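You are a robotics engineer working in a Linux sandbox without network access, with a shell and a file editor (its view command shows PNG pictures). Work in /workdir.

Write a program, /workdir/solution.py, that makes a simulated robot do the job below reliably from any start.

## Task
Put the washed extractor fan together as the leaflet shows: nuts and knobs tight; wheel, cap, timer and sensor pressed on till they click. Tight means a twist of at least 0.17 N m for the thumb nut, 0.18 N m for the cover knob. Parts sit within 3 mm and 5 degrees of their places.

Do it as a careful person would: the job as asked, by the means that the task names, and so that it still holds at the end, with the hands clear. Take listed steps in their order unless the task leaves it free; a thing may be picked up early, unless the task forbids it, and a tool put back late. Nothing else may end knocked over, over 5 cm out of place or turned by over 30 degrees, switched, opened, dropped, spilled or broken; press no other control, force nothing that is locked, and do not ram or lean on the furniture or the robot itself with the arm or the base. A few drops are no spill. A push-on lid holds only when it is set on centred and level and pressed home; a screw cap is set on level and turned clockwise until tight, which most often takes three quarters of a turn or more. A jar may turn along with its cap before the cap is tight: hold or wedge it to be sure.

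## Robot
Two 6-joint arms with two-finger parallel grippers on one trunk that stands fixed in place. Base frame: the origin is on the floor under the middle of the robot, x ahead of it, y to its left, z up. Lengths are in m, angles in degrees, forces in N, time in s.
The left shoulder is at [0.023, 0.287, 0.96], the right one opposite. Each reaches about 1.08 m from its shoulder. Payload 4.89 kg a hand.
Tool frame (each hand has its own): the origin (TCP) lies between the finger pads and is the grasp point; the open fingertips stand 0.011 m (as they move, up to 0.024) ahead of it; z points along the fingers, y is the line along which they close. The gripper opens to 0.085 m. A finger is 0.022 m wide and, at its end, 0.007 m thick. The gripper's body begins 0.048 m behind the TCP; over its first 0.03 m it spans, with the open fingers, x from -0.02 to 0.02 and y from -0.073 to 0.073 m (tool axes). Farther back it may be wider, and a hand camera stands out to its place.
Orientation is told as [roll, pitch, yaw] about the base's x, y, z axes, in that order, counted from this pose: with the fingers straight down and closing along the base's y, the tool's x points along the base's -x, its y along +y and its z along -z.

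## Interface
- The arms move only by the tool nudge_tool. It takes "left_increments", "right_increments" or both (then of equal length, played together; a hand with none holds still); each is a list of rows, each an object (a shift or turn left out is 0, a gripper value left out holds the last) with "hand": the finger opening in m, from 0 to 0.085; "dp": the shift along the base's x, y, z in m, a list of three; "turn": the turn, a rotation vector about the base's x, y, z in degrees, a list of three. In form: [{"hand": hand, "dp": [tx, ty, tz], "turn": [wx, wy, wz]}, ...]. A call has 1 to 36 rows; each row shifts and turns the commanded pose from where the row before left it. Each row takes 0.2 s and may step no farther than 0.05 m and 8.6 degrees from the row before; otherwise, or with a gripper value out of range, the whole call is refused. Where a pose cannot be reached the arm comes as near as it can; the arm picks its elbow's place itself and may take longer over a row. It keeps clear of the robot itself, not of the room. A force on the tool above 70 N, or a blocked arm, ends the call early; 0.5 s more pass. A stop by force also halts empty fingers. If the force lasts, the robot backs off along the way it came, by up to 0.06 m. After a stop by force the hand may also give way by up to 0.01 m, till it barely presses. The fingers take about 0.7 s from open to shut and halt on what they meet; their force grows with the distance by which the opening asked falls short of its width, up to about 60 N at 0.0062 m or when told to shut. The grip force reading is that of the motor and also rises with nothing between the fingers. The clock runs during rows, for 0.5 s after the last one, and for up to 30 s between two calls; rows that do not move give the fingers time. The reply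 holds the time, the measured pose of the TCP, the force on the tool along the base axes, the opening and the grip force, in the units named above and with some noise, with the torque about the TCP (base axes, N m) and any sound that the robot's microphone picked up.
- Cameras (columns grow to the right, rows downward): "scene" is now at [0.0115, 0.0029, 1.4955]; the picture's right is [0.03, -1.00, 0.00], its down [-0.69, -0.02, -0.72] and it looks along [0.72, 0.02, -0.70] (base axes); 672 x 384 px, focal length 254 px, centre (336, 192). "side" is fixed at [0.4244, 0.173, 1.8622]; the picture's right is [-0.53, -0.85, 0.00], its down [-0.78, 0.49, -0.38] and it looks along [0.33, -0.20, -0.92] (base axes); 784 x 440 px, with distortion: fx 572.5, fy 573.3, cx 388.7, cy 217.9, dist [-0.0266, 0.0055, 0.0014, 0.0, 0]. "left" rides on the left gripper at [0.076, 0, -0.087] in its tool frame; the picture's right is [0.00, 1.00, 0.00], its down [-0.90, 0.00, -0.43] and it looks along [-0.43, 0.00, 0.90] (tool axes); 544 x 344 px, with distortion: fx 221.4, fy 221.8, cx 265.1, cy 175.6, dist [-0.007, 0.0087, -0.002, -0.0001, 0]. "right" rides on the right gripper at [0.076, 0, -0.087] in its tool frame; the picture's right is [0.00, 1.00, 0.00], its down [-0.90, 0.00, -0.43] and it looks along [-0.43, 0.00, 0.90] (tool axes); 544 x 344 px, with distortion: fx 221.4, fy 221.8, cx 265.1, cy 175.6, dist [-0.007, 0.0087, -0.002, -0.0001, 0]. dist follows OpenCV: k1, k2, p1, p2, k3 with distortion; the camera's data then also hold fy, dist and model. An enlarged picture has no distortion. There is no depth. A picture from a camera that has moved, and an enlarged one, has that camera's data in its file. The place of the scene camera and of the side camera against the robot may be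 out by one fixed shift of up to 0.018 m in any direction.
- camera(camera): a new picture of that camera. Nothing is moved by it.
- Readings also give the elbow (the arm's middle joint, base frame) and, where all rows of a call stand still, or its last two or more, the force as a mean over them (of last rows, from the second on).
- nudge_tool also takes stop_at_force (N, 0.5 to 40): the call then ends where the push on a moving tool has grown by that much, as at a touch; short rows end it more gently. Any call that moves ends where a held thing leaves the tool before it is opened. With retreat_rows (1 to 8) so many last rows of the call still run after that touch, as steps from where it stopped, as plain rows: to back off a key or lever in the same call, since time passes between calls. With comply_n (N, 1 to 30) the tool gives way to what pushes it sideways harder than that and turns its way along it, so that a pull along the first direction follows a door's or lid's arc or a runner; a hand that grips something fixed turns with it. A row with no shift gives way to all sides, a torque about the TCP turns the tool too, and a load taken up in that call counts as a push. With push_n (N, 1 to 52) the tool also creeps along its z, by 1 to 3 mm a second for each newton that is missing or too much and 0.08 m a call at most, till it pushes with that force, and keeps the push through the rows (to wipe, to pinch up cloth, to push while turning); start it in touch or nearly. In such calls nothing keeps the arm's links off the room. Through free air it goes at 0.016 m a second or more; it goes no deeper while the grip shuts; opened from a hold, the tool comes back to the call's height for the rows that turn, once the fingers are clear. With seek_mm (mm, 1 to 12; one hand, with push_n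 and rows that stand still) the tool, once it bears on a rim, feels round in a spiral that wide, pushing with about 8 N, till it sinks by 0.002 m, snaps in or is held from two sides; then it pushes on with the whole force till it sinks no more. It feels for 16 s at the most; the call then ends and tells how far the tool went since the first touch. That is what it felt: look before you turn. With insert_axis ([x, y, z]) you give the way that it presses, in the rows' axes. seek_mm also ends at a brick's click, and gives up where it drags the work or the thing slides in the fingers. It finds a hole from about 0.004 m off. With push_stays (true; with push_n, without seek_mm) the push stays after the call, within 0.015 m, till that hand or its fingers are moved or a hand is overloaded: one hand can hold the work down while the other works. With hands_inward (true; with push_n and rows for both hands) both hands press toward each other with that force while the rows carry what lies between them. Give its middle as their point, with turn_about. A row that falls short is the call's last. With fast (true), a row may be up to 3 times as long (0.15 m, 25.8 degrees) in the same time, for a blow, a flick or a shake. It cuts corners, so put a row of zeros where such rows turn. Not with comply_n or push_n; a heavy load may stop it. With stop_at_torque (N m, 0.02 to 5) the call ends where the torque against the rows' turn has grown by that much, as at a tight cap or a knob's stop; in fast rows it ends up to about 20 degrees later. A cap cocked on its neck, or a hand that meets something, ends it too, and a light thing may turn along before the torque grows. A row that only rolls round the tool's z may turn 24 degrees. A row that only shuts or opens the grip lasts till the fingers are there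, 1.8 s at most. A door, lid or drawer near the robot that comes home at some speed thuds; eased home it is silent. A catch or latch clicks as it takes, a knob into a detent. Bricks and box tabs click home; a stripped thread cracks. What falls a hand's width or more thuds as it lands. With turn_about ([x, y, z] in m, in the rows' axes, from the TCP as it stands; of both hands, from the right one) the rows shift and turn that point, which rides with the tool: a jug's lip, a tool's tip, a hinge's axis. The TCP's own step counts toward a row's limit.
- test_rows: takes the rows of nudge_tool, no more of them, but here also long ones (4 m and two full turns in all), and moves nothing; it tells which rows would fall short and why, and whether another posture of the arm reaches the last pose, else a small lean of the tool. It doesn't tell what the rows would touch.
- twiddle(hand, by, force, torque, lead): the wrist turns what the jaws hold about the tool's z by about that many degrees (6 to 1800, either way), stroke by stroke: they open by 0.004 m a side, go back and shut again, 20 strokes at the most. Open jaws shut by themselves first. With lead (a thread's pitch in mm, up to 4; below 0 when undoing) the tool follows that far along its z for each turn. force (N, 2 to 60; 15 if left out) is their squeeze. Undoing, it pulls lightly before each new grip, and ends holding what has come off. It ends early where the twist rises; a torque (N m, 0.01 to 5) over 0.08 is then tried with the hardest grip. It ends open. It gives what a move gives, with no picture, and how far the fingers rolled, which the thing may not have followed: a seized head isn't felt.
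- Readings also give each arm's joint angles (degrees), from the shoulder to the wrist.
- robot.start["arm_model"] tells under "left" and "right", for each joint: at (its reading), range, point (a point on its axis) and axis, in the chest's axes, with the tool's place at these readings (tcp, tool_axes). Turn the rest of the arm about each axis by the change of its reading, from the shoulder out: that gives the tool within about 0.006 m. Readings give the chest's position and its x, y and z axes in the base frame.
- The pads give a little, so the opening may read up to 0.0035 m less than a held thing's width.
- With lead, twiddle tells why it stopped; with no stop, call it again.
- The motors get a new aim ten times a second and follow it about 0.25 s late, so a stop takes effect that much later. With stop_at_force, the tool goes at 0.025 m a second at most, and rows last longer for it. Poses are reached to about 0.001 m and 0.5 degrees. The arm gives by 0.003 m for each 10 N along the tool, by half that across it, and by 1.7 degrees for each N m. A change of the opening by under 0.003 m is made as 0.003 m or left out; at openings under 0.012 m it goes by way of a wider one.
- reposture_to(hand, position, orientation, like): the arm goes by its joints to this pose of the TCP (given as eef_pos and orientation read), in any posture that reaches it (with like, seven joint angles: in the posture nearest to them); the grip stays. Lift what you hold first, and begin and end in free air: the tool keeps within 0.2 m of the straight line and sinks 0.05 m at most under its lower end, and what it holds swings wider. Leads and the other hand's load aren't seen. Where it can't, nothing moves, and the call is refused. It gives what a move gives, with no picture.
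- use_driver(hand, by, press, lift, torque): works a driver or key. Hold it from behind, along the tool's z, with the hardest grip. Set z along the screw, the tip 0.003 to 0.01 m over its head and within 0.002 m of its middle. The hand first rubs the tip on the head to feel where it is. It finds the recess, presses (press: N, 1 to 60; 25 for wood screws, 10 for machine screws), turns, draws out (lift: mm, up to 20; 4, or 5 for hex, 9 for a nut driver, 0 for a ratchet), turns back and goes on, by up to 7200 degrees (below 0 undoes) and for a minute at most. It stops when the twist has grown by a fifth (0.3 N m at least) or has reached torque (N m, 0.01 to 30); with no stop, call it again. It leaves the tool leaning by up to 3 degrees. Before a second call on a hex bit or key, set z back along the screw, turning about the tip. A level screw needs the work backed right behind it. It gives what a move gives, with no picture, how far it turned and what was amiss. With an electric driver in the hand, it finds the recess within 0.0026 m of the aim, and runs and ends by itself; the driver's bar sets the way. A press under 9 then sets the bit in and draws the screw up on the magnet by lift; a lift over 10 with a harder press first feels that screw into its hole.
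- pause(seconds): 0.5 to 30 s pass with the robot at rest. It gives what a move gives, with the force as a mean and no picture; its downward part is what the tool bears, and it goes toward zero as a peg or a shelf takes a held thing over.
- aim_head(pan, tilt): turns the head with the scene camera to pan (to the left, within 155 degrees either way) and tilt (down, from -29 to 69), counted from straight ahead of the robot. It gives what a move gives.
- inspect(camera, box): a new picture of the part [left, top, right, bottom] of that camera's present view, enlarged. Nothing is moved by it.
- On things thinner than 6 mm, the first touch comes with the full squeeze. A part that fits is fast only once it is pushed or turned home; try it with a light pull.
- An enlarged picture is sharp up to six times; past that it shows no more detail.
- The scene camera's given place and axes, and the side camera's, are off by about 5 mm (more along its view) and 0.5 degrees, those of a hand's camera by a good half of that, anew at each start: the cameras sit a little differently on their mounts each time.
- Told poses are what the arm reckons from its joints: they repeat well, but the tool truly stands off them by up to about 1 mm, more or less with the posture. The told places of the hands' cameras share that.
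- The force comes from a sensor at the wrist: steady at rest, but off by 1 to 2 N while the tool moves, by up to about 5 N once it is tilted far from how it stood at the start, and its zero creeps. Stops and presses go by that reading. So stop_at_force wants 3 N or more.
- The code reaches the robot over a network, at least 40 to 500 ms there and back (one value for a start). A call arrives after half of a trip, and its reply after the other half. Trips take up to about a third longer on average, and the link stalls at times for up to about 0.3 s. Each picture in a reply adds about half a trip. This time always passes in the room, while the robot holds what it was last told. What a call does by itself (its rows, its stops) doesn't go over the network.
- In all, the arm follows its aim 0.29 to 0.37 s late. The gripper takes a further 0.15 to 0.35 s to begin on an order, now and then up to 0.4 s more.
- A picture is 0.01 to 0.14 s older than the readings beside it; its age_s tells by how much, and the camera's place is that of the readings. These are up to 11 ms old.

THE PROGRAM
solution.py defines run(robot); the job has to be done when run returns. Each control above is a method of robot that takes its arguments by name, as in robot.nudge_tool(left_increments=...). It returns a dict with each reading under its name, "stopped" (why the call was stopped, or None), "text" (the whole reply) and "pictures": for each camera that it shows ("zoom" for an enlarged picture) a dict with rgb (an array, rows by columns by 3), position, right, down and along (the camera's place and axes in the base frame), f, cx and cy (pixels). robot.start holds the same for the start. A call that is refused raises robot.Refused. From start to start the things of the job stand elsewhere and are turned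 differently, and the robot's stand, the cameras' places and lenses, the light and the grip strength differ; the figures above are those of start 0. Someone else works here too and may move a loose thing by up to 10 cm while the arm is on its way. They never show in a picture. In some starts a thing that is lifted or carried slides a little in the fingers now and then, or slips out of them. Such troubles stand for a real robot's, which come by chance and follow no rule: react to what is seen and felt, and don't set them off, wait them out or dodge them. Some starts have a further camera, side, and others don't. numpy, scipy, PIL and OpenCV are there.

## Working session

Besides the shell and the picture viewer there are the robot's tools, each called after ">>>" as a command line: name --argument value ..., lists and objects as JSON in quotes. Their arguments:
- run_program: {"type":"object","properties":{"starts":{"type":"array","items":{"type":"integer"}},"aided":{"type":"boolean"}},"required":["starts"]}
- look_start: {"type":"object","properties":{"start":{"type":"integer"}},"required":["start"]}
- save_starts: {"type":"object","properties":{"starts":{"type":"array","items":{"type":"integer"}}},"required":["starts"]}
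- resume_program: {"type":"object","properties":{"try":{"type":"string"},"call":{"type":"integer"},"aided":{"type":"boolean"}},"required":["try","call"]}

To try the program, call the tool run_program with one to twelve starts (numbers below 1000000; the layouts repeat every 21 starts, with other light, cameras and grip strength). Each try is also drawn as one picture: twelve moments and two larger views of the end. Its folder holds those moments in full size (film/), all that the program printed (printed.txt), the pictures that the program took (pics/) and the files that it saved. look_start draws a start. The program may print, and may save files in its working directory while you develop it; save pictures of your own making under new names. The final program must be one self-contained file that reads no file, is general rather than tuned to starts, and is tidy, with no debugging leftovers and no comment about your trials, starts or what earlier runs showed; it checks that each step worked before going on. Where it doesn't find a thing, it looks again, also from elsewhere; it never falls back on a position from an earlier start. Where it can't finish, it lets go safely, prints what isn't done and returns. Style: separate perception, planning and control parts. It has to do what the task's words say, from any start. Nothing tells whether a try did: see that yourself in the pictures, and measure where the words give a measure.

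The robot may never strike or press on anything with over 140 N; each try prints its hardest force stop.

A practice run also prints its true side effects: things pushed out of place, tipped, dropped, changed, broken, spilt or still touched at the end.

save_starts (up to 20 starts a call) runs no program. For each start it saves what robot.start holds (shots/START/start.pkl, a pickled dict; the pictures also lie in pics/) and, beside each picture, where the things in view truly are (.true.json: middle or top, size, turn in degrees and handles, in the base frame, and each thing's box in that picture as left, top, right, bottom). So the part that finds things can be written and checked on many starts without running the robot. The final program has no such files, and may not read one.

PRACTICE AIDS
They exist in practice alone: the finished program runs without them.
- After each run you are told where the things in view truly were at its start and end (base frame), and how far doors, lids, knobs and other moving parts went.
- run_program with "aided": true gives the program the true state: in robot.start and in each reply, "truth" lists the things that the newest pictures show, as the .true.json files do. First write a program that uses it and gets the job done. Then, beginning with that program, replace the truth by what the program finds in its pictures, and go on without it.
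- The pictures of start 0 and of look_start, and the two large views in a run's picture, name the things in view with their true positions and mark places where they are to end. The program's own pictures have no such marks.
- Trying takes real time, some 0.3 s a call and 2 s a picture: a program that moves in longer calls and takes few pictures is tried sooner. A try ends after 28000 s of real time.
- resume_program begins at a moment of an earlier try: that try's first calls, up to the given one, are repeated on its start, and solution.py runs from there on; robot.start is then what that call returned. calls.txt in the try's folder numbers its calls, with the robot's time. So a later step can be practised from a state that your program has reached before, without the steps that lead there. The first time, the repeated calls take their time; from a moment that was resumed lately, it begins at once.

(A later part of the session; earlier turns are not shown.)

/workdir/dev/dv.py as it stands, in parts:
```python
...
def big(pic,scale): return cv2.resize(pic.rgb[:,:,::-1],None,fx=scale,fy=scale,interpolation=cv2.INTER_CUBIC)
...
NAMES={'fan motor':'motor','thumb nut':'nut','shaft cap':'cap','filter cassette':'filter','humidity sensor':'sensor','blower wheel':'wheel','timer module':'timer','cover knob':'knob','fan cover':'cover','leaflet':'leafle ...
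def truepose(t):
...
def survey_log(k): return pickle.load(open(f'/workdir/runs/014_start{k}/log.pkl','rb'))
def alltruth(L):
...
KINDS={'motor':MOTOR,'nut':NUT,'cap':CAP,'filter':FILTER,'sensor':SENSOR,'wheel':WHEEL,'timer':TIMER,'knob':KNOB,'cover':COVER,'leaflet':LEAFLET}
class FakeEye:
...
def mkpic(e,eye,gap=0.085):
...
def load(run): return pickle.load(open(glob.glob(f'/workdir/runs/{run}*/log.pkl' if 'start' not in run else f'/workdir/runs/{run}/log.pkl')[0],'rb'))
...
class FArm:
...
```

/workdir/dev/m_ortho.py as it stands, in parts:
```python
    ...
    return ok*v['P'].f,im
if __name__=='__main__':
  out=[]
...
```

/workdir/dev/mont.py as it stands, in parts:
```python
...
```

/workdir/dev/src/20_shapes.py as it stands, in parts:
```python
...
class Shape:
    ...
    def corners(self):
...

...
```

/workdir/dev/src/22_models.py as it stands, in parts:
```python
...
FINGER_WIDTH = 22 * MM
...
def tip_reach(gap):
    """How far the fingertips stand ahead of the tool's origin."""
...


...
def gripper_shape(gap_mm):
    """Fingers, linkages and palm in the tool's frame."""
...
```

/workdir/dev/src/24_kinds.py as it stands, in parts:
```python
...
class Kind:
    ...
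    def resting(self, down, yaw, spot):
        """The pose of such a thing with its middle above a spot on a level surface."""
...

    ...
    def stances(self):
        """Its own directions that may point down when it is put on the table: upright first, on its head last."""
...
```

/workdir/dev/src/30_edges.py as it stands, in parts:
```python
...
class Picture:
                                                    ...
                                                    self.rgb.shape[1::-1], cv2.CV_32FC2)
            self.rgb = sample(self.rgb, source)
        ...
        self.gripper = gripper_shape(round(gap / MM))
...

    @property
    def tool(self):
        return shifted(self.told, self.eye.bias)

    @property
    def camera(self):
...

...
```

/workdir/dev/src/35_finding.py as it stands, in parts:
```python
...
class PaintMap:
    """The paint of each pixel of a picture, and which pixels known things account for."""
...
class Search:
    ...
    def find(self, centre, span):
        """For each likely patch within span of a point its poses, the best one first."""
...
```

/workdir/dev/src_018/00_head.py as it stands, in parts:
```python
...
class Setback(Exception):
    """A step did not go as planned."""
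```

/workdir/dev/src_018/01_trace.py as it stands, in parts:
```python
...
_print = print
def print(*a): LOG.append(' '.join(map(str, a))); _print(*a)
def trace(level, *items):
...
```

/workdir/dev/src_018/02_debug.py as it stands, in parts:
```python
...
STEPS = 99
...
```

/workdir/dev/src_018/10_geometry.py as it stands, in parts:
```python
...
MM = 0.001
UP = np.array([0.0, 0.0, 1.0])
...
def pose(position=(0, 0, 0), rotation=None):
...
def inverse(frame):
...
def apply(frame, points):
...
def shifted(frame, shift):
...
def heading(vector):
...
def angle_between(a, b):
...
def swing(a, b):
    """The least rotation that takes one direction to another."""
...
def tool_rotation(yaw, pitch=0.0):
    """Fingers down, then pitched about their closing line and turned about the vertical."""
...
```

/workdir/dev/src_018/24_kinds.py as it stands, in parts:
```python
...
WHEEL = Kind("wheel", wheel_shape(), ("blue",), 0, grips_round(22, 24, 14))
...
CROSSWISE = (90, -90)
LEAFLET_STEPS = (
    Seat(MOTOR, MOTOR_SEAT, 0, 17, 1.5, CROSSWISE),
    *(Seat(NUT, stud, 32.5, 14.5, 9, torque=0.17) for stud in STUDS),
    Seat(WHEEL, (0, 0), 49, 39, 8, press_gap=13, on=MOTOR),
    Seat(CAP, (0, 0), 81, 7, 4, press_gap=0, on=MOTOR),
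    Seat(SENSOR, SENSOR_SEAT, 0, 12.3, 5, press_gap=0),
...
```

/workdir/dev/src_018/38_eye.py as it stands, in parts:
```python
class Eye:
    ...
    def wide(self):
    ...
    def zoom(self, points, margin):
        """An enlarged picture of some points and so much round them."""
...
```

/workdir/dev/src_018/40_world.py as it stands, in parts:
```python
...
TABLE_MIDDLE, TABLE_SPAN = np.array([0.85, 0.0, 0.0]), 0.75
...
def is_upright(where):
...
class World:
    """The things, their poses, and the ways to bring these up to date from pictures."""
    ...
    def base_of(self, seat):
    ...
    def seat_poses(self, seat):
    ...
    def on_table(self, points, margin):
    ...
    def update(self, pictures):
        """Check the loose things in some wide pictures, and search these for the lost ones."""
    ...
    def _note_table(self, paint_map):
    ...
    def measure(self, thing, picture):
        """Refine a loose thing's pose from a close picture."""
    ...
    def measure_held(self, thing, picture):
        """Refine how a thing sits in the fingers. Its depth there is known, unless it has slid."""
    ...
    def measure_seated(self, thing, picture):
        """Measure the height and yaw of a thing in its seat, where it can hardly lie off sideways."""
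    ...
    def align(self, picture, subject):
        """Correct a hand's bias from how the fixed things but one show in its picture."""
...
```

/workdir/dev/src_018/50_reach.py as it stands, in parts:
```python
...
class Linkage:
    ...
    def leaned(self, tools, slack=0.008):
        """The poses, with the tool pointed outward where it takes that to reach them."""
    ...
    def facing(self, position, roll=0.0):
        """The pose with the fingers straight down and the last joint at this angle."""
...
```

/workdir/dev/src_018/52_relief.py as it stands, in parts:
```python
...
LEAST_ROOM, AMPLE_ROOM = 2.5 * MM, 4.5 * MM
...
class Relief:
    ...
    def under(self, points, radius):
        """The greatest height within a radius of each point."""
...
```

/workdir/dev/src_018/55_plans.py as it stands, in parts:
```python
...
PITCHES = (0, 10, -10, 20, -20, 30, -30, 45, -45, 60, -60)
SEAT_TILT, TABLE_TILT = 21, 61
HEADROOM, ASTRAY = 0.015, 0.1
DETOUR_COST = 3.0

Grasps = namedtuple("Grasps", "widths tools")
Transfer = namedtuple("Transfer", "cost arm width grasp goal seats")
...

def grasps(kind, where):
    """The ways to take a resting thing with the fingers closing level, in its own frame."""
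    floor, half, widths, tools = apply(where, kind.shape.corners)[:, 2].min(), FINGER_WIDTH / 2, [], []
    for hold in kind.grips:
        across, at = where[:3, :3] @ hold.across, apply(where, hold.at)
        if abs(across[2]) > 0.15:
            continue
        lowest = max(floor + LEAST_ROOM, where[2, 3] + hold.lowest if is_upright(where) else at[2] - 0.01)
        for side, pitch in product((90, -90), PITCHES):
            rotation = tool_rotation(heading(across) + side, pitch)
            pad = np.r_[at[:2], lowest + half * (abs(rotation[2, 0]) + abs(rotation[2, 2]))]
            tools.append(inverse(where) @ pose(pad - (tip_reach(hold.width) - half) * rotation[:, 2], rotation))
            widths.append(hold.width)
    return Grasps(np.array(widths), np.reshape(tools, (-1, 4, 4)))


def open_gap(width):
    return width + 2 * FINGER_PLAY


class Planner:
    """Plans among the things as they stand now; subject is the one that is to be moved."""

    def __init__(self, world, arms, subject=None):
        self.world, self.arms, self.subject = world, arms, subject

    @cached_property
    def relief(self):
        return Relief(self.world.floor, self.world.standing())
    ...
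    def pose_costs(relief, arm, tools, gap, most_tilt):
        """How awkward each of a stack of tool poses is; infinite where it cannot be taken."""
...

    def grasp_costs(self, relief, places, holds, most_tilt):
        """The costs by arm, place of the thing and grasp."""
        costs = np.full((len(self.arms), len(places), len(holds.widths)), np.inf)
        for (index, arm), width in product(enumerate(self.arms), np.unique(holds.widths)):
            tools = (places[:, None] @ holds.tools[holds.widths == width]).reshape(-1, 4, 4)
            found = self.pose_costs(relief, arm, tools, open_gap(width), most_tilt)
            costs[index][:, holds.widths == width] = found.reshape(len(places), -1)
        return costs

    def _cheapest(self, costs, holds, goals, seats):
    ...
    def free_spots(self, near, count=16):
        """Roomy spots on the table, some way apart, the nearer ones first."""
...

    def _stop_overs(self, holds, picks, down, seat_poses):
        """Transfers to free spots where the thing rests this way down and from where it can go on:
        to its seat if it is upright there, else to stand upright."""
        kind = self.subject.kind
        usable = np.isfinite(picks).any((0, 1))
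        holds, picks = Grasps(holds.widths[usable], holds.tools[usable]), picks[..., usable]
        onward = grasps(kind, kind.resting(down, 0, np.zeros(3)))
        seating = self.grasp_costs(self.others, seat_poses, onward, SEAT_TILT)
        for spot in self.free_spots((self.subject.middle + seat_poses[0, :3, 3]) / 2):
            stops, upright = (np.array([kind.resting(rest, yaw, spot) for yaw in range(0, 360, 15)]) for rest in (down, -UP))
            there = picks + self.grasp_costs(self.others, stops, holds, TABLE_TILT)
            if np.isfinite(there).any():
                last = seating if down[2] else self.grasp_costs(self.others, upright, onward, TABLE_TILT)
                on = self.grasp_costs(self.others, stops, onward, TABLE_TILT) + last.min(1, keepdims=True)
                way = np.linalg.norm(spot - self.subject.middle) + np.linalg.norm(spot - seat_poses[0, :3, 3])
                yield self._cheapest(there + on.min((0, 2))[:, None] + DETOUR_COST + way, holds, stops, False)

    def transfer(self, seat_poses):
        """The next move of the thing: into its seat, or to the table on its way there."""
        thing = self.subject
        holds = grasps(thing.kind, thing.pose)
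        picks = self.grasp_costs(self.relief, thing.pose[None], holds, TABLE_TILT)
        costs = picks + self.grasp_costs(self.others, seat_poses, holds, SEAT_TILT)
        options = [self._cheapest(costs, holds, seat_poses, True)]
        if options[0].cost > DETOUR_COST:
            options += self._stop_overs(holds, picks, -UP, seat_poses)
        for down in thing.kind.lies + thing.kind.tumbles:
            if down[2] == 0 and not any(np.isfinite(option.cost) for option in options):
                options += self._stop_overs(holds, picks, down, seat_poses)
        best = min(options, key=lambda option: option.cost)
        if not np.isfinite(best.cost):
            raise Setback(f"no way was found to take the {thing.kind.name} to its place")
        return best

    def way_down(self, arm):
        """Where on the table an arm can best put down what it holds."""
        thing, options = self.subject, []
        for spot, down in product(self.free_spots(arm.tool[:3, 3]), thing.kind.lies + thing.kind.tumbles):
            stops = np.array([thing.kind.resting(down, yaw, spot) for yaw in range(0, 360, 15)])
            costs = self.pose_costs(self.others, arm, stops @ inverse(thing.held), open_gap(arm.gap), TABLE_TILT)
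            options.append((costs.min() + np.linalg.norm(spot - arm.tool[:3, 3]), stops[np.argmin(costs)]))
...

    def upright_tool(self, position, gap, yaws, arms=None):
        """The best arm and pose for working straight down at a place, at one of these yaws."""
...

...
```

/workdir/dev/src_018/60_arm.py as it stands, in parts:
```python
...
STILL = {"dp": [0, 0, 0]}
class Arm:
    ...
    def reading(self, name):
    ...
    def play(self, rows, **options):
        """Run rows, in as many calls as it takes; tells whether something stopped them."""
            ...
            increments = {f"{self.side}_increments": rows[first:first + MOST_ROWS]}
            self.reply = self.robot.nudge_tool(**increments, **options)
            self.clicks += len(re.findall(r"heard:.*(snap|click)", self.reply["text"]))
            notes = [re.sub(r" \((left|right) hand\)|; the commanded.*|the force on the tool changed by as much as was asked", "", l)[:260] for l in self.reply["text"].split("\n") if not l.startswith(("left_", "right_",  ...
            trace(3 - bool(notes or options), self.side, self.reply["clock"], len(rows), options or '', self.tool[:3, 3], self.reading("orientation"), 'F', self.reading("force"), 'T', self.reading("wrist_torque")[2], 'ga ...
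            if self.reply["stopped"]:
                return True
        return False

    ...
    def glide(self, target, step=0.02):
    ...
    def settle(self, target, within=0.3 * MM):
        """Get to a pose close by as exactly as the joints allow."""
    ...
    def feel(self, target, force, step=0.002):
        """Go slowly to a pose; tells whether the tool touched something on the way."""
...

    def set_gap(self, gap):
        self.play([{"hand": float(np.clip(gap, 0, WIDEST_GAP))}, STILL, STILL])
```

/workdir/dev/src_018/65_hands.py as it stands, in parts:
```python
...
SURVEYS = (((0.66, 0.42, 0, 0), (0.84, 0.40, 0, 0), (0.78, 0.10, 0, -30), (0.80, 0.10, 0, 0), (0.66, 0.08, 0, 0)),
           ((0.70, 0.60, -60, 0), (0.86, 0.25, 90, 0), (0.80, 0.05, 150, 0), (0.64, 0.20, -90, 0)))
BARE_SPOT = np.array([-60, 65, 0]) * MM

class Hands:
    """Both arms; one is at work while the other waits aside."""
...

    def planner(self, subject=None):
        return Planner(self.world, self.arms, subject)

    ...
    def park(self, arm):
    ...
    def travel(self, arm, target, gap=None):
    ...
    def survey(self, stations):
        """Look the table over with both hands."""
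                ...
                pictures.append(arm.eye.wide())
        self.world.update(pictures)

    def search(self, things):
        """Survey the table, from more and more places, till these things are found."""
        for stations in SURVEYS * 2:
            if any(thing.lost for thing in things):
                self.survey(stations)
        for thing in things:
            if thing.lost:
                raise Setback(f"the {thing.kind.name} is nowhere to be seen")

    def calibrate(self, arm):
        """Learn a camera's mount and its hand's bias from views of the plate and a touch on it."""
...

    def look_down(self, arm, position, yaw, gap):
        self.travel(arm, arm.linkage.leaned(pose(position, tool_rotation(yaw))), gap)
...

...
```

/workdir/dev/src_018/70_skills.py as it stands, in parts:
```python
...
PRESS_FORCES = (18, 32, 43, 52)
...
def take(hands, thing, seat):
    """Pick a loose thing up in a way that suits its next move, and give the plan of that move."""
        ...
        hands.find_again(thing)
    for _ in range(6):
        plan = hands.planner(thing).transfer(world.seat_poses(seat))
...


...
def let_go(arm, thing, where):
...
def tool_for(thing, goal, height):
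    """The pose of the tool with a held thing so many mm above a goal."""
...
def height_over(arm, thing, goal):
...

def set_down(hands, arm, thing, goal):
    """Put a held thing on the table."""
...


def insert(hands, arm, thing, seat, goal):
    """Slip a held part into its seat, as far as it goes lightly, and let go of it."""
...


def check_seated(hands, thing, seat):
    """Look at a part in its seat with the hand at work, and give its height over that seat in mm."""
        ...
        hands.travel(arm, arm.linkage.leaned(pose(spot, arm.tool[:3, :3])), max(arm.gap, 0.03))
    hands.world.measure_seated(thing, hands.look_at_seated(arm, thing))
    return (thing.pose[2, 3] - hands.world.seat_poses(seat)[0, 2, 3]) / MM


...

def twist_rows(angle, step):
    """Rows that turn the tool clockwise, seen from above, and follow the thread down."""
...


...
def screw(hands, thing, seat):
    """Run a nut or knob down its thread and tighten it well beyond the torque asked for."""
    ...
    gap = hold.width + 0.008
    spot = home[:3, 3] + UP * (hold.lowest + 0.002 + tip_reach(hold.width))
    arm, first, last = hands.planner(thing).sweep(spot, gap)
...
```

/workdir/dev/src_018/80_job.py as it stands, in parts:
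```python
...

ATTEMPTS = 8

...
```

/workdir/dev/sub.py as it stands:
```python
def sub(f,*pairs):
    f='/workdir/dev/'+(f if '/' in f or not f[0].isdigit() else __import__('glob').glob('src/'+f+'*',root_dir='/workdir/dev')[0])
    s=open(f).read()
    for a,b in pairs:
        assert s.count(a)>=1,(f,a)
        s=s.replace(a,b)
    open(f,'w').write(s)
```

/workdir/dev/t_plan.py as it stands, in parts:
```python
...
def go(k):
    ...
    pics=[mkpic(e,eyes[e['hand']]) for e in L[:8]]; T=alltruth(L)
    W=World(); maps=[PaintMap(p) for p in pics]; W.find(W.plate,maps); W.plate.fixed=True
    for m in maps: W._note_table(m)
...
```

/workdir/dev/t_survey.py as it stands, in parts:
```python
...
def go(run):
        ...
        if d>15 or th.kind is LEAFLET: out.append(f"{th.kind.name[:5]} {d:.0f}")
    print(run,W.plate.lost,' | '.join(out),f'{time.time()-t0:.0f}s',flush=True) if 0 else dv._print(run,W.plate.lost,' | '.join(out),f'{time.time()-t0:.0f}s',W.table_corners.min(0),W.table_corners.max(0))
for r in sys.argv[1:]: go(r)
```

```bash
cd /workdir/dev; python - <<'E'
from sub import sub
import re
s=open('src/55_plans.py').read()
a=s.index('def grasps(kind, where):'); b=s.index('def open_gap(width):')
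s=s[:a]+'''def grasps(kind, where):
    """The ways to take a thing as it lies, with the fingers closing about level, in its own frame."""
    floor, half, found = apply(where, kind.shape.corners)[:, 2].min(), FINGER_WIDTH / 2, []
    slopes = np.abs([where[2, :3] @ hold.across for hold in kind.grips])
    for hold, slope in zip(kind.grips, slopes):
        if slope > np.clip(slopes.min() + 0.01, 0.15, 0.6):
            continue
        across, at = where[:3, :3] @ hold.across, apply(where, hold.at)
        between_pads = inverse(where) @ pose(at, swing(across * (1, 1, 0), across))
        lowest = max(floor + LEAST_ROOM + slope * open_gap(hold.width) / 2 - at[2],
                     hold.lowest - hold.at[2] if is_upright(where) else -0.01)
        for side, pitch in product((90, -90), PITCHES):
            rotation = tool_rotation(heading(across) + side, pitch)
            pad = UP * (lowest + half * (abs(rotation[2, 0]) + abs(rotation[2, 2])))
            tool = pose(pad - (tip_reach(hold.width) - half) * rotation[:, 2], rotation)
            found.append((hold.width, hold.cost + 5 * slope, between_pads @ tool))
    if not found:
        raise Setback(f"the {kind.name} lies too awkwardly")
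    return Grasps(*map(np.array, zip(*found)))


def hover(tools, gap, floor):
    """How far poses of the tool have to be raised for its fingers to stay off a floor."""
    lowest = (tools[..., 2, :3] @ gripper_shape(round(gap / MM)).corners.T).min(-1) + tools[..., 2, 3]
    return floor + 1.5 * MM - lowest


'''+s[b:]
open('src/55_plans.py','w').write(s)
sub('55',
('Grasps = namedtuple("Grasps", "widths tools")','Grasps = namedtuple("Grasps", "widths costs tools")'),
('DETOUR_COST = 3.0','DETOUR_COST = 3.0\nMOST_HOVER = 13 * MM'),
('''    def grasp_costs(self, relief, places, holds, most_tilt):
        """The costs by arm, place of the thing and grasp."""
''','''    def grasp_costs(self, relief, places, holds, most_tilt, most_hover=0.0):
        """The costs by arm, place of the thing and grasp. A thing may be let go a little above
        the table where the fingers would be in the way."""
'''),
('''            found = self.pose_costs(relief, arm, tools, open_gap(width), most_tilt)
            costs[index][:, holds.widths == width] = found.reshape(len(places), -1)
        return costs
''','''            lift = np.clip(hover(tools, open_gap(width), self.world.floor), 0, most_hover)
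            tools[:, 2, 3] += lift
            found = self.pose_costs(relief, arm, tools, open_gap(width), most_tilt) + np.sqrt(lift / MM)
            costs[index][:, holds.widths == width] = found.reshape(len(places), -1)
        return costs + holds.costs / 2
'''))
s=open('src/55_plans.py').read()
a=s.index('    def _stop_overs('); b=s.index('    def upright_tool(')
s=s[:a]+'''    def _stop_overs(self, holds, picks, down, seat_poses):
        """Transfers to free spots where the thing rests this way down and from where it can go on:
        to its seat if it is upright there, else to rest a quarter turn nearer to upright."""
        kind = self.subject.kind
        usable = np.isfinite(picks).any((0, 1))
        holds, picks = Grasps(*(part[usable] for part in holds)), picks[..., usable]
        onward = grasps(kind, kind.resting(down, 0, np.zeros(3)))
        seating = self.grasp_costs(self.others, seat_poses, onward, SEAT_TILT)
        for spot in self.free_spots((self.subject.middle + seat_poses[0, :3, 3]) / 2):
            stops, nexts = (np.array([kind.resting(rest, yaw, spot) for yaw in range(0, 360, 15)])
                            for rest in (down, kind.stances[round(down[2]) == 1]))
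            there = picks + self.grasp_costs(self.others, stops, holds, TABLE_TILT, MOST_HOVER)
            if np.isfinite(there).any():
                last = seating if down[2] < -0.5 else self.grasp_costs(self.others, nexts, onward, TABLE_TILT, MOST_HOVER)
                on = self.grasp_costs(self.others, stops, onward, TABLE_TILT) + last.min(1, keepdims=True)
                way = np.linalg.norm(spot - self.subject.middle) + np.linalg.norm(spot - seat_poses[0, :3, 3])
                yield self._cheapest(there + on.min((0, 2))[:, None] + DETOUR_COST + way, holds, stops, False)

    def transfer(self, seat_poses):
        """The next move of the thing: into its seat, or to the table on its way there."""
        thing = self.subject
        holds = grasps(thing.kind, thing.pose)
        picks = self.grasp_costs(self.relief, thing.pose[None], holds, TABLE_TILT)
        if not np.isfinite(picks).any():
            raise Setback(f"there is no room for the fingers round the {thing.kind.name}")
        costs = picks + self.grasp_costs(self.others, seat_poses, holds, SEAT_TILT)
        best = self._cheapest(costs, holds, seat_poses, True)
        for down in thing.kind.stances:
            if best.cost > (DETOUR_COST if down[2] < -0.5 else 2 * DETOUR_COST + 9):
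                best = min(best, *self._stop_overs(holds, picks, down, seat_poses), best, key=lambda plan: plan.cost)
        if not np.isfinite(best.cost):
            raise Setback(f"no way was found to take the {thing.kind.name} to its place")
        return best

    def way_down(self, arm):
        """Where on the table an arm can best put down what it holds."""
        thing, options = self.subject, []
        downs = [-thing.pose[2, :3], *thing.kind.stances[:2]]
        for spot, down in product(self.free_spots(arm.tool[:3, 3]), downs):
            stops = np.array([thing.kind.resting(down, yaw, spot) for yaw in range(0, 360, 15)])
            tools = stops @ inverse(thing.held)
            tools[:, 2, 3] += np.maximum(hover(tools, open_gap(arm.gap), self.world.floor), 0)
            costs = self.pose_costs(self.others, arm, tools, open_gap(arm.gap), TABLE_TILT)
            options.append((costs.min() + np.linalg.norm(spot - arm.tool[:3, 3]), stops[np.argmin(costs)]))
        cost, stop = min(options, key=lambda option: option[0], default=(np.inf, None))
        if not np.isfinite(cost):
            raise Setback(f"there is no room to put the {thing.kind.name} down")
        return stop

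    def lookout(self, spot, height):
        """A place so high over a spot, or higher where the hand needs that to stay above things."""
        return np.r_[spot[:2], max(spot[2] + height, self.relief.under(spot, 0.05) + 0.04)]

'''+s[b:]
s=s.replace("best = min(best, *self._stop_overs(holds, picks, down, seat_poses), best, key=lambda plan: plan.cost)","best = min([best, *self._stop_overs(holds, picks, down, seat_poses)], key=lambda plan: plan.cost)")
s=s.replace("kind.stances[round(down[2]) == 1]","kind.stances[int(down[2] > 0.5)]")
open('src/55_plans.py','w').write(s)

sub('60',
('''            self.reply = self.robot.nudge_tool(**increments, **options)
''','''            try:
                self.reply = self.robot.nudge_tool(**increments, **options)
            except self.robot.Refused as refusal:
                raise Setback(f"a move was refused: {refusal}") from refusal
'''),
('''            if self.reply["stopped"]:
                return True
''','''            if "left the tool" in (self.reply["stopped"] or ""):
                raise Setback(f"something slipped from the {self.side} hand")
            if self.reply["stopped"]:
                return True
'''),
('''    def set_gap(self, gap):''','''    def back_off(self):
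        """Rise till the arm, which gives under a push, is free again."""
        self.play([{"dp": [0, 0, 0.015]}] * 2 + [STILL])

    def set_gap(self, gap):'''))

s=open('src/65_hands.py').read()
a=s.index('    def search(self, things):'); b=s.index('    def calibrate(self, arm):')
s=s[:a]+'''    def search(self, things):
        """Survey the table, from more and more places, till these things are found."""
        for stations in SURVEYS:
            if any(thing.lost for thing in things):
                self.survey(stations)

'''+s[b:]
s=s.replace("        self.world.update(pictures)\n","        self.world.update(pictures)\n        return pictures\n")
a=s.index('    def look_down(')
s=s[:a]+'''    def views(self, spot, height, gap):
        """Go over a spot with the hand that is nearer, and turn that hand three ways; gives its eye each time."""
        arm = min(self.arms, key=lambda arm: np.linalg.norm(arm.linkage.base - spot) - 0.1 * (arm is self.working))
        position = self.planner().lookout(spot, height)
        away = (position - arm.linkage.base) * (1, 1, 0)
        position -= away * max(1 - LOOKING_RANGE / np.linalg.norm(away), 0)
        for roll in (-120, 0, 120):
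            self.travel(arm, arm.linkage.leaned(arm.linkage.facing(position, roll)), gap)
            yield arm.eye

    def look_round(self, spot):
        pictures = [eye.wide() for eye in self.views(np.r_[spot[:2], self.world.floor], 0.24, 0)]
        self.world.update(pictures)
        return pictures

    def examine(self, thing, spot):
        """See from close by, and from three sides, whether and how a thing lies near a spot."""
        margin = thing.kind.shape.radius + 0.015
        pictures = [eye.zoom(spot[None], margin) for eye in self.views(spot, margin + 0.07, 0.06)]
        return self.world.examine(thing, pictures, spot)

    def find_again(self, thing):
        """Look for a lost thing round the place where it was, and then all over the table."""
        looks = [partial(self.survey, stations) for stations in SURVEYS]
        if thing.pose is not None:
            looks.insert(0, partial(self.look_round, thing.middle))
        for look in looks:
            pictures = look()
            if not thing.lost:
                return
            levels = self.world.floor + np.arange(0.005, 0.13, 0.01)
            for spot in self.world.suspects(thing, pictures, TABLE_MIDDLE, TABLE_SPAN, levels)[:2]:
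                if self.examine(thing, spot):
                    thing.fallen = True
                    return
        raise Setback(f"the {thing.kind.name} is nowhere to be seen")

    def look_at_loose(self, arm, thing, yaw, gap):
        """From above a loose thing, bring its pose and those of its neighbours up to date."""
        seen_at = thing.middle
        top = np.r_[seen_at[:2], max(thing.corners[:, 2].max(), self.world.floor + 0.05)]
        self.travel(arm, arm.linkage.leaned(pose(self.planner().lookout(top, 0.08), tool_rotation(yaw))), gap)
        self.world.update([arm.eye.wide()])
        if thing.lost or np.linalg.norm(thing.middle - seen_at) > 0.025:
            raise Setback(f"the {thing.kind.name} is not where it was")
        self.world.measure(thing, arm.eye.zoom(thing.corners, 0.008))

    def look_at_seated(self, arm, thing):
        """A picture of a thing on the plate, from where a hand is, in which the plate lines up."""
        picture = arm.eye.zoom(thing.corners, 0.02)
        self.world.align(picture, thing)
        return picture
'''
s=s.replace("BARE_SPOT =","LOOKING_RANGE = 0.9\nBARE_SPOT =")
open('src/65_hands.py','w').write(s)

s=open('src/70_skills.py').read()
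a=s.index('def set_down('); b=s.index('def insert(')
s=s[:a]+'''def lower_onto_table(hands, arm, thing, goal, start):
    """From so many mm up, lower a held thing till it or nearly the fingers touch, and let go."""
    end = max(hover(tool_for(thing, goal, 0), open_gap(arm.gap), hands.world.floor) / MM, -8)
    arm.glide(tool_for(thing, goal, max(start, end)))
    arm.feel(tool_for(thing, goal, end), 3.5, step=0.0015)
    thing.lost = thing.fallen = thing.fallen or abs(height_over(arm, thing, goal)) > 3
    let_go(arm, thing, goal)


def set_down(hands, arm, thing, goal):
    hands.travel(arm, arm.linkage.leaned(tool_for(thing, goal, 22), 0.003))
    hands.world.measure_held(thing, arm.eye.zoom(apply(arm.tool @ thing.held, thing.kind.shape.corners), 0.008))
    lower_onto_table(hands, arm, thing, goal, 8)


def put_aside(hands, arm, thing):
    """Put a thing on the table when it is not known how it sits in the fingers."""
    goal = hands.planner(thing).way_down(arm)
    hands.travel(arm, arm.linkage.leaned(tool_for(thing, goal, 50), 0.003))
    thing.fallen = True
    lower_onto_table(hands, arm, thing, goal, 50)


'''+s[b:]
a=s.index('def check_seated('); b=s.index('def twist_rows(')
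s=s[:a]+'''def height_in_seat(hands, arm, thing, seat):
    """How many mm a part stands above its seat, as a hand sees it from where it is or else from all round."""
    world, start, gap = hands.world, arm.tool, arm.gap
    if not world.measure_seated(thing, seat, hands.look_at_seated(arm, thing)):
        thing.lost = not hands.examine(thing, thing.middle)
        if thing.lost or world.pose_in_seat(thing, seat) is None:
            thing.fixed, thing.fallen = False, True
            raise Setback(f"the {thing.kind.name} does not stand in its seat")
        thing.pose = world.pose_in_seat(thing, seat)
        hands.travel(arm, start, gap)
    return (thing.pose[2, 3] - world.seat_poses(seat)[0, 2, 3]) / MM


def check_home(hands, thing, seat):
    """Make sure that a part is right down in its seat."""
    arm = hands.working
    spot = np.r_[thing.pose[:2, 3], thing.corners[:, 2].max() + 0.055]
    hands.travel(arm, arm.linkage.leaned(pose(spot, arm.tool[:3, :3])), max(arm.gap, 0.03))
    height = height_in_seat(hands, arm, thing, seat)
    trace(0, 'DONE', thing.kind.name, height, hands.working.reply["clock"])
    if abs(height) > 2:
        raise Setback(f"the {thing.kind.name} stands {height:.1f} mm off its seat")
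    thing.pose = shifted(thing.pose, -UP * height * MM)


def press(hands, thing, seat):
    """Press a part with the fingertips, harder step by step, till it clicks."""
    gap, home = seat.press_gap * MM, hands.world.seat_poses(seat)[0]
    top = home[:3, 3] + UP * (thing.kind.shape.corners[:, 2].max() + tip_reach(gap))
    yaws = heading(thing.pose[:3, 0]) + (np.array(CROSSWISE) if thing.kind.period else np.arange(0, 360, 15))
    arm, tool = hands.planner(thing).upright_tool(top, gap, yaws)
    hands.travel(arm, arm.linkage.leaned(shifted(tool, UP * (seat.slip + 8) * MM), 0.003), gap)
    arm.settle(shifted(tool, UP * (seat.slip + 3) * MM), within=0.6 * MM)
    if arm.feel(shifted(tool, -UP * 0.005), 4):
        for force in PRESS_FORCES:
            arm.play([STILL] * 3, push_n=force)
            if hands.clicked:
                break
    trace(0, 'pressed to', (arm.tool - tool)[2, 3] / MM, hands.clicked)
    arm.back_off()
    if not hands.clicked:
        hands.travel(arm, arm.linkage.leaned(shifted(tool, UP * 0.035), 0.003), 0.03)
        height = height_in_seat(hands, arm, thing, seat)
        raise Setback(f"the {thing.kind.name} does not click and stands {height:.1f} mm above its seat")


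'''+s[b:]
open('src/70_skills.py','w').write(s)
sub('70',
('''        hands.world.measure_seated(thing, hands.look_at_seated(arm, thing))
        height = thing.pose[2, 3] - home[2, 3]
''','''        height = height_in_seat(hands, arm, thing, seat) * MM
'''),
('''    if thing.lost:
        hands.find_again(thing)
    for _ in range(6):''','''    for _ in range(6):'''),
("hold.lowest + 0.002 + tip_reach","hold.lowest + 0.003 + tip_reach"))
sub('65',('''    def planner(self, subject=None):''','''    @property
    def clicked(self):
        return any(arm.clicks for arm in self.arms)

    def planner(self, subject=None):'''))

s=open('src/80_job.py').read()
a=s.index('ATTEMPTS = 8')
s=s[:a]+'''ATTEMPTS = 14


def choose(world, seat):
    """The loose part for a seat that lies nearest to it."""
    loose = [thing for thing in world.things if thing.kind is seat.kind and not thing.fixed]
    place = world.seat_poses(seat)[0, :3, 3]
    return min(loose, key=lambda thing: np.inf if thing.pose is None else np.linalg.norm(thing.middle - place))


def measure_base(hands, seat):
    """Measure the part that another is to sit on."""
    base = hands.world.base_of(seat)
    arm, tool = hands.planner().upright_tool(base.pose[:3, 3] + UP * 0.14, 0.05, range(0, 360, 15), [hands.working])
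    hands.travel(arm, tool, 0.05)
    hands.world.measure(base, hands.look_at_seated(arm, base))


def bring(hands, thing, seat):
    """Get a part into its seat, by way of the table where it has to be turned or handed on."""
    for _ in range(6):
        if thing.lost:
            hands.find_again(thing)
        if hands.world.pose_in_seat(thing, seat) is not None:
            thing.pose, thing.fixed = hands.world.pose_in_seat(thing, seat), True
            return
        plan = take(hands, thing, seat)
        if plan.seats:
            return insert(hands, plan.arm, thing, seat, plan.goal)
        set_down(hands, plan.arm, thing, plan.goal)
    raise Setback(f"the {thing.kind.name} does not get to its seat")


def fit_part(hands, thing, seat):
    """Do one of the leaflet's steps, or what is left of it."""
    if not thing.fixed:
        bring(hands, thing, seat)
    if seat.press_gap is not None:
        press(hands, thing, seat)
    if seat.torque is not None:
        screw(hands, thing, seat)
    check_home(hands, thing, seat)


def free_hand(hands):
    """Get the hand at work empty and open again after a setback."""
    arm = hands.working
    thing = next((thing for thing in hands.world.things if thing.held is not None), None)
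    if thing is not None and arm.gap > 0.002:
        put_aside(hands, arm, thing)
    elif thing is not None:
        thing.pose, thing.held = arm.tool @ thing.held, None
        thing.pose = shifted(thing.pose, UP * (hands.world.floor - thing.floor))
        thing.lost = thing.fallen = True
    elif arm is not None and arm.reading("gripper_force") > 5 and arm.gap > 0.003:
        arm.set_gap(open_gap(arm.gap))


def persist(hands, step):
    """Try a step till it works; the last setback is passed on."""
    for attempt in range(ATTEMPTS):
        try:
            if attempt:
                free_hand(hands)
            return step()
        except Setback as setback:
            if attempt == ATTEMPTS - 1:
                raise
            print(f"Trying again: {setback}")


def get_ready(hands):
    """Find the things, and calibrate both hands on the base plate."""
    for arm in hands.arms:
        hands.park(arm)
    hands.search(hands.world.things)
    if hands.world.plate.lost:
        raise Setback("the base plate is nowhere to be seen")
    for arm in reversed(hands.arms):
        hands.calibrate(arm)


def withdraw(hands):
    """Leave the hands empty and clear of the work."""
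    try:
        persist(hands, lambda: free_hand(hands))
        persist(hands, lambda: hands.working and hands.park(hands.working))
    except Setback as setback:
        print(f"The hands are not clear: {setback}")


def run(robot):
    hands = Hands(robot, World())
    steps = list(LEAFLET_STEPS[:STEPS])
    try:
        persist(hands, partial(get_ready, hands))
        while steps:
            seat = steps[0]
            if seat.kind is WHEEL:
                persist(hands, partial(measure_base, hands, seat))
            for arm in hands.arms:
                arm.clicks = 0
            persist(hands, partial(fit_part, hands, choose(hands.world, seat), seat))
            steps.pop(0)
    except Setback as setback:
        print(f"Giving up: {setback}. Not fitted: {', '.join(seat.kind.name for seat in steps)}.")
    withdraw(hands)
'''
open('src/80_job.py','w').write(s)
E
python build.py; sed -i 's/W.find(W.plate,maps); W.plate.fixed=True/[W._note_table(m) for m in maps]; W.find(W.plate,maps); W.plate.fixed=True/' t_plan.py; (python t_plan.py 1 2 3 4 5 6 > /tmp/o1 & python t_plan.py 7 8 9 10 11 12 > /tmp/o2; wait; cat /tmp/o1 /tmp/o2 | cut -c1-520)
```

```text
2114 lines
1 [0.817 0.052] edge 0.62 motor l10/10:2.5 | b nut l0/0:0.5 sw l95 | b nut r0/0:0.5 sw r100 | wheel r0/0:1.2 pr l0 | cap r0/0:0.8 pr l0 | ensor r45/45:7.6@0.68,0.10 l0/0:0.5 pr l0 | timer r0/0:7.6@0.71,-0.15 r45/45:8.0@0.73,-0.16 r0/0:0.9 pr r0 | ilter r0/0:0.6 | cover l0/0:0.6 | knob l0/0:0.5 sw l320 | knob l0/0:0.7 sw r320 10s
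2 [0.766 0.05 ] edge 0.57 motor r0/0:0.5 | b nut l0/0:0.5 sw l95 | b nut r0/0:0.5 sw l95 | wheel r0/0:0.8 pr r0 | cap l0/0:0.5 pr l0 | ensor r45/45:7.9@0.72,-0.11 l0/0:0.5 pr l0 | timer l0/0:7.6@0.62,-0.01 r45/45:7.6@0.62,0.01 l0/0:0.6 pr r0 | ilter r0/0:0.6 | cover l0/0:0.6 | knob l0/0:0.5 sw l320 | knob l0/0:0.5 sw l320 11s
3 [ 0.765 -0.049] edge 0.57 motor r0/0:0.8 | b nut r0/0:0.5 sw l95 | b nut r0/0:0.5 sw l100 | wheel r10/10:2.4 pr l0 | cap r0/0:0.5 pr r0 | ensor r0/0:7.7@0.63,-0.12 r45/45:7.6@0.63,-0.10 r0/0:0.5 pr r0 | timer r30/60:8.0@0.86,-0.26 r0/0:0.6 pr r0 | ilter r0/0:0.6 | cover l0/0:0.6 | knob l0/0:0.5 sw l320 | knob r0/0:0.8 sw r320 10s
4 [0.82 0.05] edge 0.62 motor r0/0:0.8 | b nut r10/10:1.8 sw l100 | b nut r0/0:0.5 sw l95 | wheel r0/0:1.0 pr l0 | cap l0/0:0.5 pr l0 | ensor r30/30:10.1@0.94,-0.14 r45/45:7.9@0.72,-0.15 l0/0:0.5 pr l0 | timer r30/60:8.4@0.68,0.03 r0/0:1.0 pr r0 | ilter r0/0:0.6 | cover l0/0:0.6 | knob l0/0:0.5 sw l320 | knob l0/0:0.8 sw r320 8s
5 [ 0.816 -0.05 ] edge 0.62 motor r0/0:0.5 | b nut r0/0:0.5 sw r95 | b nut r0/0:0.5 sw l95 | wheel r0/0:0.8 pr r0 | cap r0/0:0.3 pr r0 | ensor r10/10:8.7@0.94,-0.25 r45/45:8.0@0.66,-0.09 l0/0:0.7 pr l0 | timer r0/0:7.6@0.83,-0.24 r45/45:7.6@0.85,-0.26 r0/0:0.6 pr r0 | ilter r0/0:0.6 | cover l0/0:0.8 | knob l0/0:0.5 sw l320 | knob r0/0:0.5 sw r320 10s
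6 [0.767 0.   ] edge 0.57 motor l10/10:2.1 | b nut r0/0:0.5 sw l95 | b nut r10/10:1.7 sw l95 | wheel l0/0:0.8 pr r0 | cap r0/0:0.3 pr l0 | ensor r45/45:7.8@0.63,-0.19 l0/0:0.5 pr l0 | timer r30/60:7.9@0.82,-0.28 r0/0:0.6 pr r0 | ilter r0/0:0.6 | cover l0/0:0.6 | knob l0/0:0.5 sw l320 | knob l0/0:0.5 sw r320 5s
7 [ 0.763 -0.052] edge 0.57 motor r0/0:0.5 | b nut r0/0:0.5 sw l95 | b nut r0/0:0.5 sw l95 | wheel r0/0:0.8 pr l0 | cap r0/0:0.5 pr r0 | ensor r30/60:8.0@0.92,-0.22 r0/0:0.5 pr r0 | timer r45/45:7.6@0.81,-0.27 r0/0:0.6 pr r0 | ilter r0/0:0.6 | cover l0/0:0.6 | knob l0/0:0.5 sw l320 | knob l10/10:1.8 sw r320 7s
8 [0.765 0.051] edge 0.57 motor r10/10:1.7 | b nut r0/0:0.6 sw l100 | b nut r0/0:0.5 sw l95 | wheel r0/0:0.8 pr r0 | cap r0/0:0.5 pr l0 | ensor l45/45:7.6@0.62,0.17 l0/0:0.5 pr l0 | timer r0/0:7.5@0.72,-0.15 r45/45:7.6@0.74,-0.16 r0/0:0.6 pr r0 | ilter r0/0:0.6 | cover l0/0:0.7 | knob l10/10:1.7 sw l320 | knob l0/0:0.5 sw l320 12s
9 [0.764 0.05 ] edge 0.57 motor r0/0:0.5 | b nut l0/0:0.6 sw l95 | b nut r0/0:0.5 sw l95 | wheel r0/0:0.8 pr r0 | cap r0/0:0.5 pr l0 | ensor r45/45:7.9@0.61,-0.04 l0/0:0.7 pr l0 | timer r0/0:7.6@0.77,-0.15 r45/45:7.6@0.80,-0.16 r0/0:0.6 pr r0 | ilter r0/0:0.6 | cover l0/0:0.7 | knob l10/10:1.7 sw l320 | knob l0/0:0.5 sw l320 11s
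10 [0.766 0.001] edge 0.57 motor r0/0:1.4 | b nut l10/10:2.1 sw l100 | b nut r0/0:0.5 sw l95 | wheel r0/0:0.8 pr r0 | cap r0/0:0.3 pr l0 | ensor r45/45:8.0@0.69,-0.20 l0/0:0.5 pr l0 | timer l45/45:7.8@0.63,-0.19 r0/0:0.6 pr r0 | ilter r0/0:0.6 | cover l0/0:0.6 | knob l0/0:0.5 sw l320 | knob r0/0:0.5 sw r320 6s
11 [ 0.766 -0.002] edge 0.57 motor r0/0:0.5 | b nut r0/0:0.5 sw l95 | b nut FAIL sw l95 | wheel r0/0:0.8 pr r0 | cap l0/0:0.5 pr l0 | ensor r45/45:7.8@0.69,-0.21 l0/0:0.5 pr l0 | timer r0/0:8.1@0.86,-0.21 r45/45:7.6@0.83,-0.21 r0/0:0.6 pr r0 | ilter r0/0:0.6 | cover l0/0:0.6 | knob l0/0:0.5 sw l320 | knob l0/0:0.5 sw r320 9s
12 [ 0.763 -0.002] edge 0.57 motor r10/10:1.7 | b nut r0/0:0.5 sw l100 | b nut r0/0:0.5 sw l95 | wheel r0/0:0.8 pr l0 | cap r0/0:0.5 pr l0 | ensor l45/45:7.6@0.62,-0.05 l0/0:0.5 pr l0 | timer r45/45:7.6@0.80,-0.21 r0/0:0.6 pr r0 | ilter r0/0:0.6 | cover l0/0:0.6 | knob r0/0:0.5 sw l320 | knob r0/0:0.5 sw r320 7s
```

```bash
cd /workdir/dev; cat > /tmp/v.py <<'E'
from dv import *
L=survey_log(11); T=alltruth(L)
for t in T: print(t['name'],t['centre'],t['yaw'])
ims=[big(mkpic(e,FakeEye()),1) for e in (L[0],L[3])]
cv2.imwrite('/tmp/a.png',np.hstack(ims))
E
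PYTHONPATH=$PYTHONPATH:. python /tmp/v.py
```

```text
fan motor [0.882, -0.151, 0.784] -79.0
filter cassette [0.89, -0.431, 0.765] 20.0
fan cover [0.876, 0.214, 0.798] -29.0
thumb nut [0.648, -0.367, 0.746] 131.0
thumb nut [0.661, 0.037, 0.746] 96.0
blower wheel [0.773, -0.296, 0.756] 32.0
shaft cap [0.639, -0.182, 0.746] -162.0
timer module [0.906, -0.069, 0.753] -116.0
humidity sensor [0.698, -0.169, 0.749] -115.0
cover knob [0.701, 0.356, 0.75] -177.0
cover knob [0.679, 0.266, 0.75] 145.0
leaflet [1.173, -0.056, 0.873] -89.0
```

View /tmp/a.png

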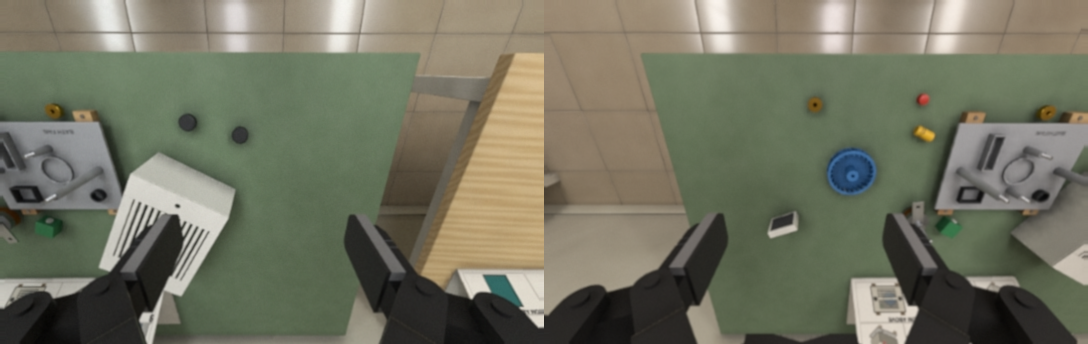

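```bash
cd /workdir/dev; python - <<'E'
from sub import sub
sub('55',
("def grasps(kind, where):\n","def grasps(kind, where, offsets=(0,)):\n"),
('''with the fingers closing about level, in its own frame."""''','''with the fingers closing about level, in its own frame.
    offsets tell by how many mm the middle of the pads may lie beside the thing's."""'''),
('''        for side, pitch in product((90, -90), PITCHES):
''','''        for side, pitch, offset in product((90, -90), PITCHES, offsets):
'''),
('''abs(rotation[2, 2])))
''','''abs(rotation[2, 2])))
            pad += np.cross(rotation[:, 1], UP) * offset * MM
'''),
("hold.cost + 5 * slope,","hold.cost + 5 * slope + 0.4 * abs(offset),"),
("holds = grasps(thing.kind, thing.pose)","holds = grasps(thing.kind, thing.pose, (0, 5, -5))"),
("FINGER_PLAY = 5 * MM","FINGER_PLAY = 4 * MM"),
('''        merit = np.where(roomy[0], 0.1 * roomy.sum(0) - np.linalg.norm((spots - near)[:, :2], axis=1), -np.inf)
''','''        merit = 0.1 * roomy.sum(0) + 0.2 * self.world.on_table(spots, 0.08) - np.linalg.norm((spots - near)[:, :2], axis=1)
        merit[~roomy[0]] = -np.inf
'''),
("if best.cost > (DETOUR_COST if down[2] < -0.5 else 2 * DETOUR_COST + 9):","if best.cost > (DETOUR_COST if down[2] < -0.5 else WORST_COST):"),
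("DETOUR_COST = 3.0","DETOUR_COST, WORST_COST = 3.0, 25.0"),
("                yield self._cheapest(there + on.min((0, 2))[:, None] + DETOUR_COST + way, holds, stops, False)",
 "                way += 0.5 * (not self.world.on_table(spot[None], 0.08)[0])\n                yield self._cheapest(there + on.min((0, 2))[:, None] + DETOUR_COST + way, holds, stops, False)"))
E
cat > t_plan.py <<'E'
from dv import *
import dv; dv.TRACE=0
def world_of(k):
    st=pickle.load(open(f'/workdir/shots/{k}/start.pkl','rb')); T=alltruth([dict(truth=json.load(open(f))) for f in glob.glob(f'/workdir/shots/{k}/pics/*.true.json')]) if 0 else None
    L=survey_log(k); eyes={h:FakeEye() for h in ('left','right')}
    pics=[mkpic(e,eyes[e['hand']]) for e in L[:8]]; T=alltruth(L)
    W=World(); maps=[PaintMap(p) for p in pics]; [W._note_table(m) for m in maps]; W.find(W.plate,maps); W.plate.fixed=True
    for th in W.things[1:]:
        t=[t for t in T if KINDS[NAMES[t['name']]] is th.kind][0]; T.remove(t); th.pose=truepose(t); th.lost=False
    return W
ARMS=[FArm(h) for h in('left','right')]
def chain(W,th,seat):
    o=''
    for n in range(6):
        try: tr=Planner(W,ARMS,th).transfer(W.seat_poses(seat))
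        except Setback as e: o+=' FAIL '+str(e)[:12]; th.pose=W.seat_poses(seat)[0]; break
        a,b=th.pose@tr.grasp,tr.goal@tr.grasp; h=hover(b,open_gap(tr.width),.74)/MM
        o+=f' {tr.arm.side[0]}{angle_between(a[:3,2],-UP):.0f}/{angle_between(b[:3,2],-UP):.0f}:{tr.cost:.1f}'+(f'h{h:.0f}' if h>0 else '')+('' if tr.seats else f'@{tr.goal[0,3]:.2f}')
        th.pose=tr.goal
        if tr.seats: break
    return o
def go(k):
    W=world_of(k); out=[];t0=time.time()
    for seat in LEAFLET_STEPS:
        th=[t for t in W.things if t.kind is seat.kind and not t.fixed][0]; o=chain(W,th,seat); th.fixed=True
        if 'FAIL' in o or o.count(':')>1 or float(o.split(':')[1])>2: out.append(seat.kind.name[-5:]+o)
    dv._print(k,' | '.join(out),f'{time.time()-t0:.0f}s')
if __name__=='__main__':
    for k in sys.argv[1:]: go(int(k))
E
(python t_plan.py 1 2 3 4 5 6 > /tmp/o1 & python t_plan.py 7 8 9 10 11 12 > /tmp/o2; wait; cat /tmp/o1 /tmp/o2 | cut -c1-520)
```

```text
1 motor l10/10:3.5 | ensor l45/45:8.8@0.71 l0/0:0.5 | timer r0/0:8.6@0.71 r30/60:8.4@0.73 r0/0:0.9 19s
2 ensor r45/45:8.9@0.72 l0/0:0.5 | timer r30/60:11.6@0.73 r0/0:0.6 9s
3 ensor l0/0:7.8@0.67 l45/45:8.5@0.74 r0/0:0.5 | timer r30/60:8.0@0.86 r0/0:0.6 12s
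4 ensor r30/30:11.1@0.94 r30/60:8.6@0.72 l0/0:0.5 | timer r30/60:9.6@0.71 r0/0:1.0 11s
5 ensor r10/10:9.7@0.94 r45/45:9.8@0.71 l10/10:2.6 | timer r0/0:8.6@0.83 r30/60:7.9@0.85 r0/0:0.6 12s
6 motor l10/10:2.1 | b nut r10/10:2.7 | ensor r45/45:8.9@0.72 l0/0:0.7 | timer r30/60:7.9@0.82 r0/0:0.6 6s
7 ensor r30/60:9.0@0.92 r0/0:0.5 | timer r45/45:7.6@0.81 r0/0:0.6 | knob l10/10:2.8 9s
8 ensor l45/45:8.8@0.74 l0/0:0.5 | timer r0/0:7.5@0.72 r45/45:8.6@0.74 r0/0:0.6 | knob l10/10:2.7 16s
9 ensor r45/45:8.9@0.68 l0/0:0.7 | timer l10/10:8.0@0.77 r45/45:7.6@0.80 r0/0:0.6 | knob l10/10:2.7 13s
10 b nut r10/10:2.1 | ensor r45/45:9.0@0.69 l0/0:0.5 | timer l45/45:7.8@0.66 r0/0:0.6 9s
11 b nut l0/0:3.5 | ensor r45/45:8.8@0.69 l0/0:0.6 | timer r0/0:8.1@0.86 r45/45:7.6@0.83 r0/0:0.6 13s
12 ensor l30/60:8.0@0.72 l0/0:0.5 | timer r45/45:8.6@0.80 r0/0:0.6 8s
```

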